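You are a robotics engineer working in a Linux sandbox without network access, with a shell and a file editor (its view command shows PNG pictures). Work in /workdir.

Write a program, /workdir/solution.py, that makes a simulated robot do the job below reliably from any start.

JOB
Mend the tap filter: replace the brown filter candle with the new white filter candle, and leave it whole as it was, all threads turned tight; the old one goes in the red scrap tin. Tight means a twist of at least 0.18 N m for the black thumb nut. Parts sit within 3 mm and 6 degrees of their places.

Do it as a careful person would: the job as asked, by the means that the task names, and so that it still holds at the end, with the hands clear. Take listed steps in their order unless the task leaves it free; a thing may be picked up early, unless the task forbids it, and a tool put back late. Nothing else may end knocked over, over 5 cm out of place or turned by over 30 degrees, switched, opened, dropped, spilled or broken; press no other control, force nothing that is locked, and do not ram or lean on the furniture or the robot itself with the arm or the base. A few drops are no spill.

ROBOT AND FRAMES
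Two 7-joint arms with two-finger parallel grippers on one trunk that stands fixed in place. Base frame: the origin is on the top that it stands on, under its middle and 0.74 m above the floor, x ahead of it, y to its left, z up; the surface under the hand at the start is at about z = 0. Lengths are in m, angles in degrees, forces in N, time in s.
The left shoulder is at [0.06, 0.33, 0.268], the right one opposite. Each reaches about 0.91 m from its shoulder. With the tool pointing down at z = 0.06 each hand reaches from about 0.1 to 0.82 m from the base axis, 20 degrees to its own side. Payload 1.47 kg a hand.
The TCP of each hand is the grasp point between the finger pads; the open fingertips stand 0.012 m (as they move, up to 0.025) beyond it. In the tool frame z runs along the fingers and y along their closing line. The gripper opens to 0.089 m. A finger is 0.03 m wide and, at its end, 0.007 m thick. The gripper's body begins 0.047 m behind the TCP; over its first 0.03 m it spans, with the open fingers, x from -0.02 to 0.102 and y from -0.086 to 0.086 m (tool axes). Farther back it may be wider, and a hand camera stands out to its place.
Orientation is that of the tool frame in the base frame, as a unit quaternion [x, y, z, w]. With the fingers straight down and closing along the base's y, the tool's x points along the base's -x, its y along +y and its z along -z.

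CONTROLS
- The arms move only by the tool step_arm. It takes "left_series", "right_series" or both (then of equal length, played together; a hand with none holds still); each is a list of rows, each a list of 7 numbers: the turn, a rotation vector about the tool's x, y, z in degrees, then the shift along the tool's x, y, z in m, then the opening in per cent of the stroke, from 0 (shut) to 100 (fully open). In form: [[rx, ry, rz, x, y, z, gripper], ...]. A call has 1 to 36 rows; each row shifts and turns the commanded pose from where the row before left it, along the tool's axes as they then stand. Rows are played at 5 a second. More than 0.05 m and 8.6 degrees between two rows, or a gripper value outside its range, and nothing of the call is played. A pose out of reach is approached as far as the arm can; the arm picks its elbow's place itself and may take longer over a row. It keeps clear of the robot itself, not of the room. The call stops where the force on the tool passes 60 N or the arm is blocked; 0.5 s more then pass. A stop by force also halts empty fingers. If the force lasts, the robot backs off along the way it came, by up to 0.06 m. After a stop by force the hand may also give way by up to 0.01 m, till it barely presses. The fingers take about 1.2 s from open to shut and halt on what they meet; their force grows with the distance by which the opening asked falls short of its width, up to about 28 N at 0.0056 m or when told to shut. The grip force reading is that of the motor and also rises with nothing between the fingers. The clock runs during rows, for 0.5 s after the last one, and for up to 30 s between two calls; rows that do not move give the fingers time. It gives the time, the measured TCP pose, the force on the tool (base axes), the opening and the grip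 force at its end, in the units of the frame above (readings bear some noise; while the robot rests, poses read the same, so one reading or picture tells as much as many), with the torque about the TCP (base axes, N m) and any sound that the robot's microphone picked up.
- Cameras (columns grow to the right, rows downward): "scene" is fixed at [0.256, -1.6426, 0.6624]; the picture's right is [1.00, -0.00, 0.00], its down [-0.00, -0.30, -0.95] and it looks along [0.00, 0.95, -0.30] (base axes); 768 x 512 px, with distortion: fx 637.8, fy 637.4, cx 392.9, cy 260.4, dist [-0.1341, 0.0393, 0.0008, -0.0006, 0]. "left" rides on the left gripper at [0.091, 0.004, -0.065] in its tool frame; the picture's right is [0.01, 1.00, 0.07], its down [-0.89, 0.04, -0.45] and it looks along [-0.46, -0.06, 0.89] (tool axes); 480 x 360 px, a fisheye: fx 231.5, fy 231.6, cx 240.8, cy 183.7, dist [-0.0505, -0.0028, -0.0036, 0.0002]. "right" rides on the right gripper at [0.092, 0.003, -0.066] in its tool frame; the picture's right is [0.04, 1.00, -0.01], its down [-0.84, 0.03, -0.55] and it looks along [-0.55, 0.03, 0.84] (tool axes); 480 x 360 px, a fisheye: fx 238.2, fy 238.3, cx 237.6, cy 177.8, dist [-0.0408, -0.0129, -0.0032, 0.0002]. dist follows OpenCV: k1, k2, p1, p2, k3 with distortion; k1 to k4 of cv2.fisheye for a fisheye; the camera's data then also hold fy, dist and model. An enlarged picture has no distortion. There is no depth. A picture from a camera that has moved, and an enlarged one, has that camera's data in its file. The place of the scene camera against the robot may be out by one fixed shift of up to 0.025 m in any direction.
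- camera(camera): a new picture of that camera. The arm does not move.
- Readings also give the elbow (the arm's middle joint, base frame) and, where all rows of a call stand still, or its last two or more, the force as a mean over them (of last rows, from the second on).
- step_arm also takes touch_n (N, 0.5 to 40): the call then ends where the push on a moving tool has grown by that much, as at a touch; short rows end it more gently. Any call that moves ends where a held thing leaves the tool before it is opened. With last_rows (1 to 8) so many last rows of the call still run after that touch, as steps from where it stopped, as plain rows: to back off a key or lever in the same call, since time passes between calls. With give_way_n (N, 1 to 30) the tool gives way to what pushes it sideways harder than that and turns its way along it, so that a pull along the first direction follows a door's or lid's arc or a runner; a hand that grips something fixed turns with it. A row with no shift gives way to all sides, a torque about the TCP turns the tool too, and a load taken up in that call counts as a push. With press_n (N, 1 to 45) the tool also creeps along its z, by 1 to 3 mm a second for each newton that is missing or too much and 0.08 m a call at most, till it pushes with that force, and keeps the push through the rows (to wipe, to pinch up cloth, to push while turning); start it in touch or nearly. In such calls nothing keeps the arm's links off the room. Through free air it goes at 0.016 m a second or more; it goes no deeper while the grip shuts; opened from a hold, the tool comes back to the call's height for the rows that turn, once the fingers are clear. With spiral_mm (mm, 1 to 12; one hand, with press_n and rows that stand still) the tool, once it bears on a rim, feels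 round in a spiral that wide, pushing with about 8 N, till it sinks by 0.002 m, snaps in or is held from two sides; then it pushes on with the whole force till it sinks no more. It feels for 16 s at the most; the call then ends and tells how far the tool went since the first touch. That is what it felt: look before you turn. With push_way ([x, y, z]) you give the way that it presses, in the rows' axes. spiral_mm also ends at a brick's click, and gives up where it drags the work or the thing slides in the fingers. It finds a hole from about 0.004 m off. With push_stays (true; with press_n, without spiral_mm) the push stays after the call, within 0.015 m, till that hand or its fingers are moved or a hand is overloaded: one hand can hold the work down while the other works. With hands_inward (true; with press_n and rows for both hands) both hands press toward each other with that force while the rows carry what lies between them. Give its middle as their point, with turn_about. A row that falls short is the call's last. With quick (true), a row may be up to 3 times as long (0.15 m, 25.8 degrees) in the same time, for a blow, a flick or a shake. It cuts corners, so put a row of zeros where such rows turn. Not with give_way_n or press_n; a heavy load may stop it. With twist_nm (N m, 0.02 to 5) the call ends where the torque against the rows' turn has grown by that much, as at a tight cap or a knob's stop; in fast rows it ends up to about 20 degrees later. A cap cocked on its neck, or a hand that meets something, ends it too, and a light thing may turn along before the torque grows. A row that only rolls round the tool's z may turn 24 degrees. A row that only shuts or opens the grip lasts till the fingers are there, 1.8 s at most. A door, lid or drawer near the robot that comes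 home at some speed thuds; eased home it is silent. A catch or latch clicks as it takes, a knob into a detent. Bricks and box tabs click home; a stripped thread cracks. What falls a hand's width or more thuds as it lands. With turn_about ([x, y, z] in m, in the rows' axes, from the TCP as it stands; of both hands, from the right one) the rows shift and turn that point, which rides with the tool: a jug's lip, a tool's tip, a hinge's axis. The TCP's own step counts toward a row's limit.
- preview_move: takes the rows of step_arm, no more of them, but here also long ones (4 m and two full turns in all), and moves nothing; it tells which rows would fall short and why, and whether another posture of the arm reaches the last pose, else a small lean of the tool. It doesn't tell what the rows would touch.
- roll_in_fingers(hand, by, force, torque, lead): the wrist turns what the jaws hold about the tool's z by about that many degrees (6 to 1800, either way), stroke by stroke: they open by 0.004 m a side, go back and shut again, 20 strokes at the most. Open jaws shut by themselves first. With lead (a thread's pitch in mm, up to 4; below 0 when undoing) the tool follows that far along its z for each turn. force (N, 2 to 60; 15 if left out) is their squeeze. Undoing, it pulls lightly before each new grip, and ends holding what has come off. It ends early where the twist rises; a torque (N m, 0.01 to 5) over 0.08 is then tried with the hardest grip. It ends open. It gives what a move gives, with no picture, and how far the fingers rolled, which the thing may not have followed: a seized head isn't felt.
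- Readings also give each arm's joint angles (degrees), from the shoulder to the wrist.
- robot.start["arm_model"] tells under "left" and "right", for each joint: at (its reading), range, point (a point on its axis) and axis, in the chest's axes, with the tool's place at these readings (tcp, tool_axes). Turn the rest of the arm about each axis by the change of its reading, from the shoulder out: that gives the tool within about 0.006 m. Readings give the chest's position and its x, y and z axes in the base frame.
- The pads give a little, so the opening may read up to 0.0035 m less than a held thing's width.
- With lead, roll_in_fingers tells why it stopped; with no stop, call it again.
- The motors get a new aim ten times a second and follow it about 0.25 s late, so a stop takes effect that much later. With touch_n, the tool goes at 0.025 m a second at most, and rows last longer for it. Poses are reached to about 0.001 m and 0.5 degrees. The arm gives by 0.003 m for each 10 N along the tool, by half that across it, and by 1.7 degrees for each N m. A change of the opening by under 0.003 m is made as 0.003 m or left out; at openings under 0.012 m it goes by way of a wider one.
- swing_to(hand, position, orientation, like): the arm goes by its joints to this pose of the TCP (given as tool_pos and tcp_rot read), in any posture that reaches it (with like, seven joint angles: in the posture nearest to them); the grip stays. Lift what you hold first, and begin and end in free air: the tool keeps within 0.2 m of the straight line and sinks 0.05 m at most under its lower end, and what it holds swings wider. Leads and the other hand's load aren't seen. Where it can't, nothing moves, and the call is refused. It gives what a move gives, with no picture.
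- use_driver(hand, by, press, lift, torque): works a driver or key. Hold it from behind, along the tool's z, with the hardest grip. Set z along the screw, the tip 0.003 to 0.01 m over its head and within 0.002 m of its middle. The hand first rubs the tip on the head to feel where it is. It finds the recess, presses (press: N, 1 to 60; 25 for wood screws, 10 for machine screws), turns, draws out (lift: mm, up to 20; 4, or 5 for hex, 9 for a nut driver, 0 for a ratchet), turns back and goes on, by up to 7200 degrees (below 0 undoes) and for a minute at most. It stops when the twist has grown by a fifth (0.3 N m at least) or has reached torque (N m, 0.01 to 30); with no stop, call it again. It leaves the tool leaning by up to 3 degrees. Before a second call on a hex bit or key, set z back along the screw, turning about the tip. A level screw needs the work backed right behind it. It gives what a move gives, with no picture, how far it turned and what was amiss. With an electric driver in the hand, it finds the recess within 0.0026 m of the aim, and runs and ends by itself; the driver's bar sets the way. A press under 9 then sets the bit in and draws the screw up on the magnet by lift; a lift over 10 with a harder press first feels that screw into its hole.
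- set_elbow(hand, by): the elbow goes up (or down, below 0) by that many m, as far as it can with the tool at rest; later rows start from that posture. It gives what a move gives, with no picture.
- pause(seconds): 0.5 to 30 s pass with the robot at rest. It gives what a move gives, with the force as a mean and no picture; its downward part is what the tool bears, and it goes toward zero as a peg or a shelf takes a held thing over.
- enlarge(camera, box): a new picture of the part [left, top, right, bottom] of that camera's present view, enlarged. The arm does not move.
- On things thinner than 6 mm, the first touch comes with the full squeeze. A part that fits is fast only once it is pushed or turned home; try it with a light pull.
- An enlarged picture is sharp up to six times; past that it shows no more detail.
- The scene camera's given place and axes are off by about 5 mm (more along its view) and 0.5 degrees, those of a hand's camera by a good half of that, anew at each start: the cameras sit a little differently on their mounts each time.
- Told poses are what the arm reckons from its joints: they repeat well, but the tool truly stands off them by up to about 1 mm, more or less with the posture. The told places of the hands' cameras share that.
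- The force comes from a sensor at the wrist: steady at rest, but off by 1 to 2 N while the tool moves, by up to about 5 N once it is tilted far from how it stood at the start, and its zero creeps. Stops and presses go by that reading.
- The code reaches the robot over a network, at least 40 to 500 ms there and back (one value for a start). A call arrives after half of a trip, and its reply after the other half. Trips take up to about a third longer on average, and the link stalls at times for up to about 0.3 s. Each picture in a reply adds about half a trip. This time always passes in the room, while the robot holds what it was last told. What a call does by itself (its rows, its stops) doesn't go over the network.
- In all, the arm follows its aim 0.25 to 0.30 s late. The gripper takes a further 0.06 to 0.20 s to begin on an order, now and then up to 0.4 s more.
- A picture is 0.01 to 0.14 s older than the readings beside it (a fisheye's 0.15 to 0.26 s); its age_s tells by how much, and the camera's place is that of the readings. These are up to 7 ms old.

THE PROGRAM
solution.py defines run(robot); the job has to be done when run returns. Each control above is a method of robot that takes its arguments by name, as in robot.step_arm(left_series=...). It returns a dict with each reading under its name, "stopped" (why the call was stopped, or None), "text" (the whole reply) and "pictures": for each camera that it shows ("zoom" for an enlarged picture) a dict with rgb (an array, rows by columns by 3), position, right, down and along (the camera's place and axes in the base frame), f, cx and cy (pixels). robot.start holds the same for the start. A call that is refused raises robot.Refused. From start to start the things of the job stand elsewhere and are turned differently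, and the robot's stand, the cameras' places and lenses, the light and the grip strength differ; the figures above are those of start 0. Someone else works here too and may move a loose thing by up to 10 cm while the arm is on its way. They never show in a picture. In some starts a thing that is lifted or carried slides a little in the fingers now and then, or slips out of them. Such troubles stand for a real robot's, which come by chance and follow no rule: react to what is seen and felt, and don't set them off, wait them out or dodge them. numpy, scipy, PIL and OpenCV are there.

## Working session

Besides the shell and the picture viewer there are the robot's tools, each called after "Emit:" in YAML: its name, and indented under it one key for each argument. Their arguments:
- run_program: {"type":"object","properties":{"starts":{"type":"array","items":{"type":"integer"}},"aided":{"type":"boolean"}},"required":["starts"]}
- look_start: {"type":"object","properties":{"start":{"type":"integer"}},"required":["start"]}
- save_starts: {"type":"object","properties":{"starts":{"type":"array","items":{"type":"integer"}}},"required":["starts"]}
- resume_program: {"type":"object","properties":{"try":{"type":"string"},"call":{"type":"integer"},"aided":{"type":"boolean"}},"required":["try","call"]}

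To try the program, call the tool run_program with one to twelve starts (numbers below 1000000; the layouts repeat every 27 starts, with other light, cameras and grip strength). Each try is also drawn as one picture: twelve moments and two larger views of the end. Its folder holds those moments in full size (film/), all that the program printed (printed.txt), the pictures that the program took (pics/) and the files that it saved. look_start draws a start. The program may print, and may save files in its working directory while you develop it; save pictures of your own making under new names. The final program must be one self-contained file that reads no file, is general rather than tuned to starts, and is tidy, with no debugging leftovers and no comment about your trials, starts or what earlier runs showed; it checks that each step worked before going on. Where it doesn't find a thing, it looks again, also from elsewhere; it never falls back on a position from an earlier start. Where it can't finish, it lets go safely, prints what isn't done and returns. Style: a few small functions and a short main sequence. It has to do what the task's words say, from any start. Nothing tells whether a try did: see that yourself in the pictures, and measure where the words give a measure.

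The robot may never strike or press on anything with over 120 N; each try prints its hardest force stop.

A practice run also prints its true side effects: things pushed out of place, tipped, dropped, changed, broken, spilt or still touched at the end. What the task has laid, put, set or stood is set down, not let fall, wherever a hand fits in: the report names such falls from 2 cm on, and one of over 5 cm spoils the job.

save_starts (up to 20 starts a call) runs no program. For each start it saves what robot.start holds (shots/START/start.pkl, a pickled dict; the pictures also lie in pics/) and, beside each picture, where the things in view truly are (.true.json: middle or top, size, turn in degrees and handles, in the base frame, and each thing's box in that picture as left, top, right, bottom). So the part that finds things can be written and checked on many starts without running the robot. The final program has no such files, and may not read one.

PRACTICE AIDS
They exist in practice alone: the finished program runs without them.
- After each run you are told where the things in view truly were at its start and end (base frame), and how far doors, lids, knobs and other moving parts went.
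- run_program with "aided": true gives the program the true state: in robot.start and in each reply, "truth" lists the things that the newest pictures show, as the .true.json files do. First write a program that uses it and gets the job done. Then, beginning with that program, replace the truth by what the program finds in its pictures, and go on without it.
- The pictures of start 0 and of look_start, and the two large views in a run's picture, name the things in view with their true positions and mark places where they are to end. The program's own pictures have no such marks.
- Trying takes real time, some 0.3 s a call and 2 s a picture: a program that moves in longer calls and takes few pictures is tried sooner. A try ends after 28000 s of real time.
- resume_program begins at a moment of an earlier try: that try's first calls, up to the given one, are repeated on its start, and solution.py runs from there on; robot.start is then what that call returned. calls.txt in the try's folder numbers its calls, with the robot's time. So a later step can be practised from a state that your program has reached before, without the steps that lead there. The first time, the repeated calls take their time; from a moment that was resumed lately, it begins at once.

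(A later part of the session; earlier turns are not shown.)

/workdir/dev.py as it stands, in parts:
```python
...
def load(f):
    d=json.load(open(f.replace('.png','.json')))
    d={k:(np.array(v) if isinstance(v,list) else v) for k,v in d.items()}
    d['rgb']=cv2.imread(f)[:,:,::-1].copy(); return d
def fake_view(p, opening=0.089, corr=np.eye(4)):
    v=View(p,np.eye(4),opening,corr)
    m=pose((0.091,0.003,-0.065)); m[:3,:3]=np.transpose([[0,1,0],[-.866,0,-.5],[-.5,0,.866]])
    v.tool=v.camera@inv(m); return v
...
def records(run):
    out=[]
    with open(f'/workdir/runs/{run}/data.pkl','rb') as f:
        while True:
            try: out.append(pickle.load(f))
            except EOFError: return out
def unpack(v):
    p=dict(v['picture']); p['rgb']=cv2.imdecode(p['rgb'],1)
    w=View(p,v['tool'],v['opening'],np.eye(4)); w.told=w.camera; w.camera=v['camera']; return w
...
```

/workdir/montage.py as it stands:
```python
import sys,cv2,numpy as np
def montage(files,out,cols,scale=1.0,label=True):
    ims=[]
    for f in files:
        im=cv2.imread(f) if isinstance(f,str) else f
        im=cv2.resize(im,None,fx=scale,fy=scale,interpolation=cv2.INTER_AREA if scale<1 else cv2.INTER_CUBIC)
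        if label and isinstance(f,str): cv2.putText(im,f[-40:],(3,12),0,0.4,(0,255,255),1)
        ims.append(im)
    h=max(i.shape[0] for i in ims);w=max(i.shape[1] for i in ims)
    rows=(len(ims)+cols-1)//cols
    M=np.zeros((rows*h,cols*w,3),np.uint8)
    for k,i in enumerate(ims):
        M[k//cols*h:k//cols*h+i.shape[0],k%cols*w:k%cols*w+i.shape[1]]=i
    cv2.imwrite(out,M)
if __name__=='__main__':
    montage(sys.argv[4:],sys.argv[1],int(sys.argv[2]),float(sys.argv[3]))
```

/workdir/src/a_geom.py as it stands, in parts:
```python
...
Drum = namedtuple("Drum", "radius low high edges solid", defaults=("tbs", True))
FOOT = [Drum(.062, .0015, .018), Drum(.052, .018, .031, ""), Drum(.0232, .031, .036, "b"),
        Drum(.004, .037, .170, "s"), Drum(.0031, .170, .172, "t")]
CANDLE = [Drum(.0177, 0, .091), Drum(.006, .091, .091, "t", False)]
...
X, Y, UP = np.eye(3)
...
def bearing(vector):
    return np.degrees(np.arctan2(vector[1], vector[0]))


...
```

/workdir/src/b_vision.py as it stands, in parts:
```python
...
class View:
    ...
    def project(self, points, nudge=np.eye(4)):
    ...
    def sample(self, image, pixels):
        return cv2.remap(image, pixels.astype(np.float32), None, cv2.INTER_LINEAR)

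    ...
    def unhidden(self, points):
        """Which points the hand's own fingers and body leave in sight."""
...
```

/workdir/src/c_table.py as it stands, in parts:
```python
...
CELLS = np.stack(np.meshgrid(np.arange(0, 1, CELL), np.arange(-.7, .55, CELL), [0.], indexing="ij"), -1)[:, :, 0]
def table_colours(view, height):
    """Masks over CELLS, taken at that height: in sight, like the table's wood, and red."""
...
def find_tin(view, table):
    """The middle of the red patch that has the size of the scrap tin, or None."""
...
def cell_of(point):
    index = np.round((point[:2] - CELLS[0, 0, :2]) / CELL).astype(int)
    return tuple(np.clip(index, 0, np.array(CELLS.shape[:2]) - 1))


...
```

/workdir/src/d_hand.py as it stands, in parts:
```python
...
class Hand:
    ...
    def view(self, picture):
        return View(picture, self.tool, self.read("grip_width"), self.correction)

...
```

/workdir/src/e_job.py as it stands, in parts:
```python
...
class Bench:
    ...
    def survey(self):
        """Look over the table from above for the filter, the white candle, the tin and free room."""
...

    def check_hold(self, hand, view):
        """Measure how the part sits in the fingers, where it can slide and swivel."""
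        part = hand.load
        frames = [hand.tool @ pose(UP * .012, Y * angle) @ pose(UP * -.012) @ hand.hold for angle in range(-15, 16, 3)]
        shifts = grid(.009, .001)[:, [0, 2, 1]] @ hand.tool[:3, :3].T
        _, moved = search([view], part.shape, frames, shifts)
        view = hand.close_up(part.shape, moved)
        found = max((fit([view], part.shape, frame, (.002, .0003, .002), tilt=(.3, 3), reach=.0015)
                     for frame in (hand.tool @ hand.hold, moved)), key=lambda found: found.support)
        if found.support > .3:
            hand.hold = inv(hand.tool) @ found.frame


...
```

View /workdir/v/a.png

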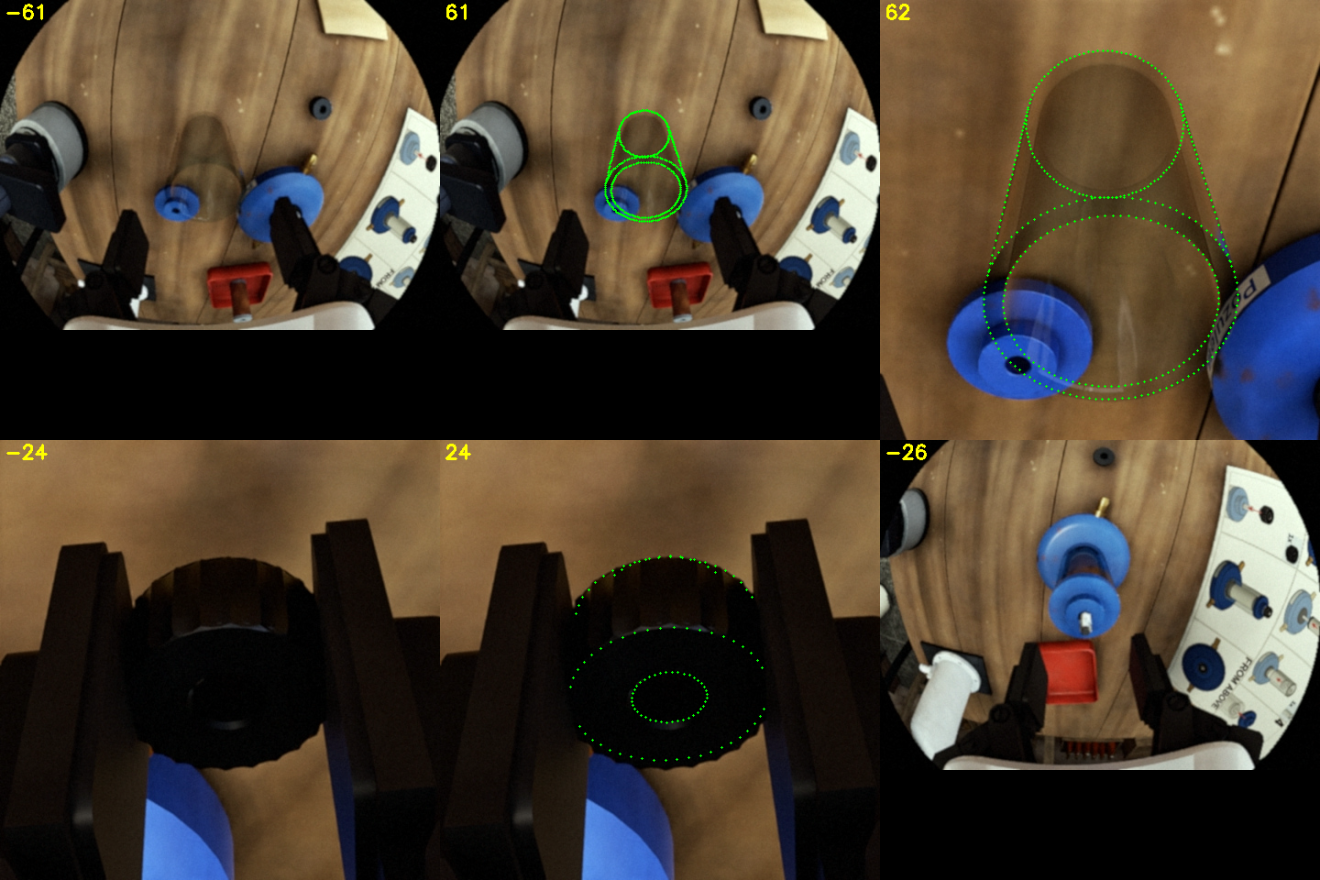

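```bash
cd /workdir && cat > t3.py <<'E'
from dev import *
R={r['n']:r for r in records('008_start1')}; ims=[]
for n in (61,57,41):
    r=R[n]; v=unpack(r['views'][0]); rgb=cv2.GaussianBlur(v.picture['rgb'].astype('f'),(0,0),1.2)
    a=np.log((rgb[...,0]+8)/(rgb[...,2]+8)); b=np.log((rgb[...,0]+8)/(rgb[...,1]+8))
    g=lambda x,k:cv2.cvtColor(np.clip(128+(x-np.median(x[60:200,150:330]))*k,0,255).astype('u1'),cv2.COLOR_GRAY2BGR)
    ims.append(np.vstack([v.picture['rgb'][:,:,::-1],g(b,1200)])); print(n,r['kind'],r['ctx'])
cv2.imwrite('v/a.png',np.hstack(ims))
E
python3 t3.py
```

```text
61 search locate right clear tube
57 search locate right clear tube
41 search locate_filter right
```

View /workdir/v/a.png

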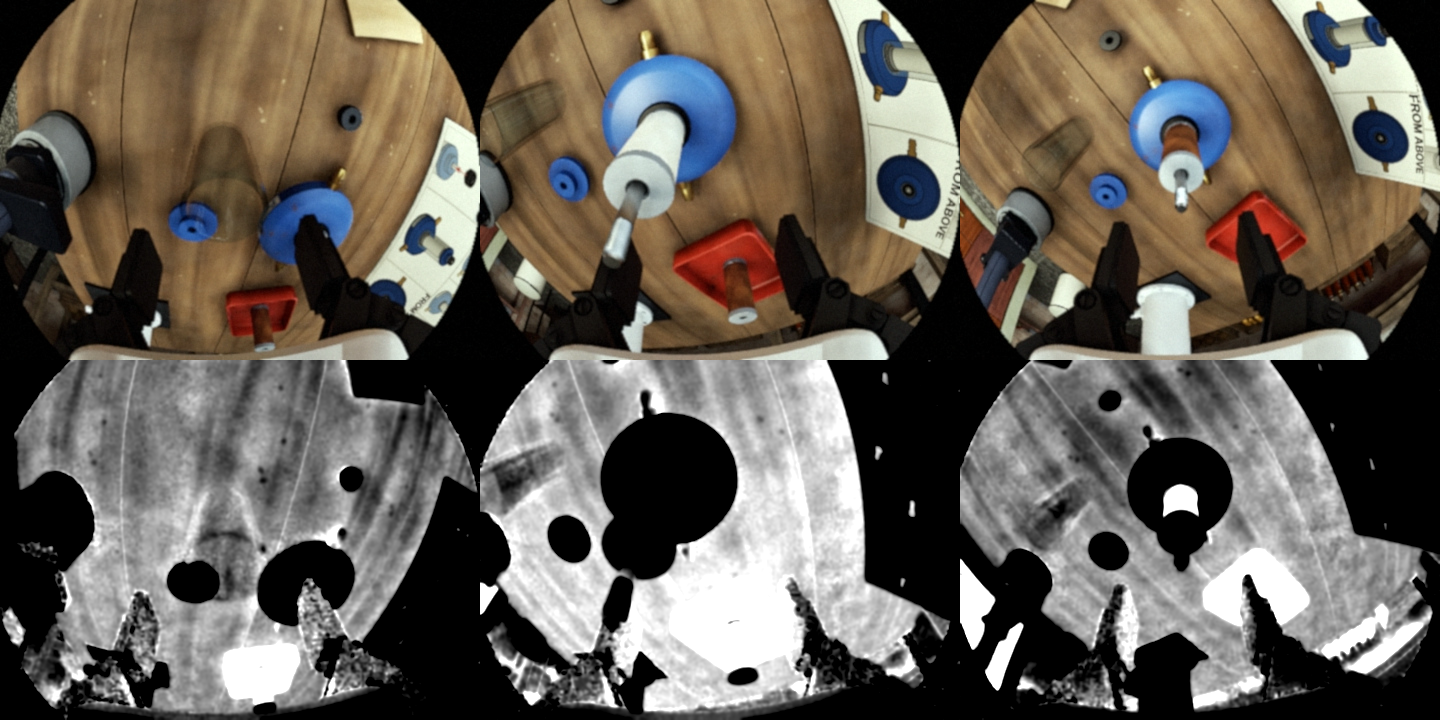

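```bash
cd /workdir && head -20 t2.py; cat > t3.py <<'E'
from dev import *
def surveys():
    for f in sorted(glob.glob('runs/*/data.pkl')):
        R=records(f.split('/')[1])
        if R and len(R[0]['views'])>3: yield f.split('/')[1],[unpack(v) for v in R[0]['views']],R[0]['truth']
if __name__=='__main__':
  rows=[]
  for name,views,truth in surveys():
    t=truth['scrap']; print(name,t)
    row=[]
    for v in views:
        seen,wood,red=table_colours(v,.02)
        im=v.sample(v.picture['rgb'],v.project(CELLS+UP*.02))[:,:,::-1].copy()
        m=np.dstack([seen*80,wood*200,red*255]).astype('u1')
        i,j=cell_of(np.array(t['top'])); s=np.s_[i-25:i+25,j-25:j+25]
        row.append(cv2.resize(np.hstack([im[s],m[s]]),None,fx=3,fy=3))
        print('  ',find_tin(v,0))
    rows.append(np.hstack(row))
  cv2.imwrite('v/a.png',np.vstack(rows))
E
python3 t3.py; python3 - <<'E'
import json,glob
for s in range(0,27):
    t={x['name']:x for f in glob.glob(f'/workdir/shots/{s}/pics/*.true.json') for x in (lambda d: d if isinstance(d,list) else d['things'])(json.load(open(f)))}
    print([v.get('size') for k,v in t.items() if 'scrap' in k],end='')
E
```

```text
from dev import *
ims=[]
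for d in sorted(glob.glob('runs/007*')):
    tr,data=pickle.load(open(d+'/survey.pkl','rb')); T={t['name']:t for t in tr}
    views=[fake_view(p) for _,p,_ in data]
    tins=[find_tin(v,-.004) for v in views]
    print(d,[None if t is None else ((t[:2]-T['scrap']['top'][:2])*1000).round().tolist() for t in tins])
    wood=np.sum([ndimage.binary_opening(ndimage.binary_closing(table_colours(v,-.004)[1]),iterations=2) for v in views],0)
    free=wood>0
    known=cells_near(np.array(T['scrap']['top']),.1)|cells_near(np.array(T['blue filter foot']['centre']),.09)|cells_near(np.array(T['white filter candle']['centre']),.06)
    tall=distance_to(distance_to(free|known)>.06)<.06
    im=np.zeros(free.shape+(3,),np.uint8); im[...,1]=np.minimum(255,wood*50+free*50); im[tall]=(0,0,200); im[known,0]=120
    lf=T['tap filter leaflet']; box=transform(pose(lf['centre'],UP*lf['yaw']),np.array([[-.21,-.096,0],[.21,-.096,0],[.21,.096,0],[-.21,.096,0]]))
    cv2.polylines(im,[np.array([cell_of(p)[::-1] for p in box]).astype(np.int32)],True,(255,255,255))
    ims.append(im[::-1,::-1].copy())
montage(ims,'v/a.png',4,1.6)
008_start0 {'name': 'scrap', 'top': [0.405, -0.312, 0.004], 'size': [0.14, 0.112], 'yaw': -52.0}
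   [ 0.40310973 -0.31451213  0.        ]
   [ 0.4006412  -0.31508359  0.        ]
   [ 0.3743341  -0.31625551  0.        ]
   [ 0.40270004 -0.31110004  0.        ]
008_start1 {'name': 'scrap', 'top': [0.308, -0.267, -0.004], 'size': [0.148, 0.11], 'yaw': -76.0}
   None
   [ 0.30867648 -0.26970589  0.        ]
   [ 0.31485295 -0.26941177  0.        ]
   [ 0.30606863 -0.26406085  0.        ]
008_start7 {'name': 'scrap', 'top': [0.786, 0.022, -0.004], 'size': [0.152, 0.105], 'yaw': 3.0}
   [0.77986425 0.01785069 0.        ]
   None
   None
   None
[[0.14, 0.112], [0.146, 0.118, 0.029]][[0.148, 0.11], [0.155, 0.116, 0.03]][[0.143, 0.105], [0.149, 0.112, 0.032]][[0.14, 0.109], [0.146, 0.115, 0.031]][[0.154, 0.107], [0.16, 0.114, 0.028]][[0.143, 0.108], [0.148, 0.114, 0.03]][[0.14, 0.102], [0.145, 0.108, 0.032]][[0.152, 0.105]][[0.154, 0.098], [0.16, 0.104, 0.029]][[0.135, 0.101], [0.141, 0.107, 0.029]][[0.155, 0.109], [0.162, 0.115, 0.031]][[0.142, 0.098], [0.148, 0.103, 0.031]][[0.143, 0.102], [0.148, 0.108, 0.029]][[0.152, 0.101]][[0.155, 0.1], [0.162, 0.106, 0.031]][[0.146, 0.103], [0.152, 0.109, 0.031]][[0.143, 0.108], [0.149, 0.114, 0.03]][[0.145, 0.098]][[0.151, 0.105], [0.157, 0.112, 0.032]][[0.152, 0.106], [0.158, 0.112, 0.03]][[0.134, 0.111], [0.14, 0.117, 0.031]][[0.153, 0.108], [0.16, 0.114, 0.028]][[0.135, 0.104]][[0.147, 0.111], [0.154, 0.117, 0.029]][[0.14, 0.102], [0.146, 0.107, 0.031]][[0.143, 0.096]][[0.151, 0.096], [0.157, 0.102, 0.029]]
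```

View /workdir/v/a.png

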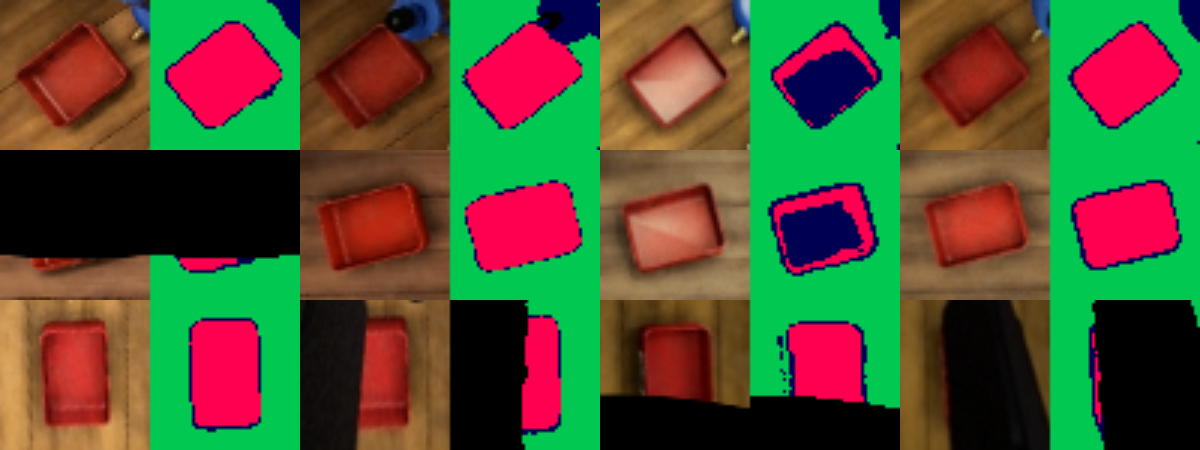

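```bash
cd /workdir && cat > src/c_table.py <<'E'

CELL = .005
CELLS = np.stack(np.meshgrid(np.arange(0, 1, CELL), np.arange(-.7, .55, CELL), [0.], indexing="ij"), -1)[:, :, 0]


def table_colours(view, height):
    """Masks over CELLS, taken at that height: in sight, like the table's wood, reddish, and deep red."""
    points = CELLS + UP * height
    rgb = view.sample(cv2.GaussianBlur(view.picture["rgb"], (0, 0), 1.2), view.project(points))
    seen = view.unhidden(points) & (rgb.max(axis=2) > 14)
    red_green, green_blue = np.moveaxis(-np.diff(np.log(rgb + 8.), axis=2), 2, 0)
    hue, depth = bearing((red_green, green_blue)), np.hypot(red_green, green_blue)
    steep = norm(points[..., :2] - view.camera[:2, 3], axis=2) < 1.5 * view.camera[2, 3]
    warm = seen & steep & (red_green > .12) & (red_green < .8) & (green_blue > -.05)
    wood = seen & warm.any()
    if warm.any():
        wood &= (abs(hue - np.median(hue[warm])) < 12) & (abs(depth / np.median(depth[warm]) - 1) < .5)
    reddish = seen & ~wood & (red_green > .12) & (hue < 38)
    return seen, wood & steep, reddish, reddish & (red_green > .7)


def find_tin(view, table):
    """The middle of the red patch that has the size and shape of the scrap tin, or None. Its floor may glare."""
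    _, _, reddish, red = table_colours(view, table + .02)
    filled = ndimage.binary_fill_holes(ndimage.binary_closing(reddish, iterations=2))
    patches, count = ndimage.label(ndimage.binary_opening(filled, iterations=2))
    for patch in (patches == index + 1 for index in range(count)):
        middle, sides, _ = cv2.minAreaRect(CELLS[patch][:, :2].astype(np.float32))
        if (.092 < min(sides) < .14 and .13 < max(sides) < .185 and red[patch].mean() > .1
                and patch.sum() * CELL ** 2 > .85 * np.prod(sides)):
            return np.array([*middle, 0])
    return None


def distance_to(mask):
    return ndimage.distance_transform_edt(~mask) * CELL


def cell_of(point):
    index = np.round((point[:2] - CELLS[0, 0, :2]) / CELL).astype(int)
    return tuple(np.clip(index, 0, np.array(CELLS.shape[:2]) - 1))


def cells_near(point, radius):
    return norm(CELLS[..., :2] - point[:2], axis=2) < radius

E
sed -i 's/Drum(.062, .0015, .018)/Drum(.0624, .004, .018)/; s/Drum(.0031, .170/Drum(.0032, .170/' src/a_geom.py
cat > t5.py <<'E'
from t3 import *
def rep(name,views,t):
    print(name,[None if x is None else mm(x[:2]-t['top'][:2]).round().tolist() for x in (find_tin(v,0) for v in views)])
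for d in sorted(glob.glob('runs/007*')):
    tr,data=pickle.load(open(d+'/survey.pkl','rb')); T={t['name']:t for t in tr}
    rep(d,[fake_view(p) for _,p,_ in data],T['scrap'])
for n,views,T in surveys(): rep(n,views,T['scrap'])
r=[r for r in records('008_start1') if r['kind']=='search' and 'check_hold' in r['ctx'] and 'brown' in r['ctx']][0]
v=unpack(r['views'][0]); rep('hover',[v],r['truth']['scrap'])
seen,wood,red,deep=table_colours(v,.012)
im=v.sample(v.picture['rgb'],v.project(CELLS+UP*.012))[:,:,::-1].copy(); m=np.dstack([seen*80,wood*200,red*255]).astype('u1')
i,j=cell_of(np.array(r['truth']['scrap']['top'])); s=np.s_[i-45:i+45,j-45:j+45]
cv2.imwrite('v/a.png',np.hstack([v.picture['rgb'][:,:,::-1],cv2.resize(np.hstack([im[s],m[s]]),None,fx=4,fy=4)]))
E
python3 t5.py
```

```text
runs/007_start12 [None, [-2.0, -1.0], None, [3.0, -6.0]]
runs/007_start13 [[-5.0, -4.0], None, None, None]
runs/007_start15 [None, None, [-1.0, -1.0], None]
runs/007_start18 [None, None, [5.0, -3.0], [-0.0, -4.0]]
runs/007_start21 [[2.0, -1.0], None, [2.0, -1.0], None]
runs/007_start23 [[3.0, -2.0], None, [2.0, 1.0], None]
runs/007_start3 [None, None, None, [-12.0, -4.0]]
runs/007_start7 [[-4.0, -4.0], None, None, None]
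008_start0 [[-3.0, -3.0], [-4.0, -3.0], [-1.0, 2.0], [-2.0, 1.0]]
008_start1 [None, [1.0, -4.0], [5.0, -2.0], [-1.0, 2.0]]
008_start7 [[-5.0, -5.0], None, None, None]
hover [[1.0, -0.0]]
```

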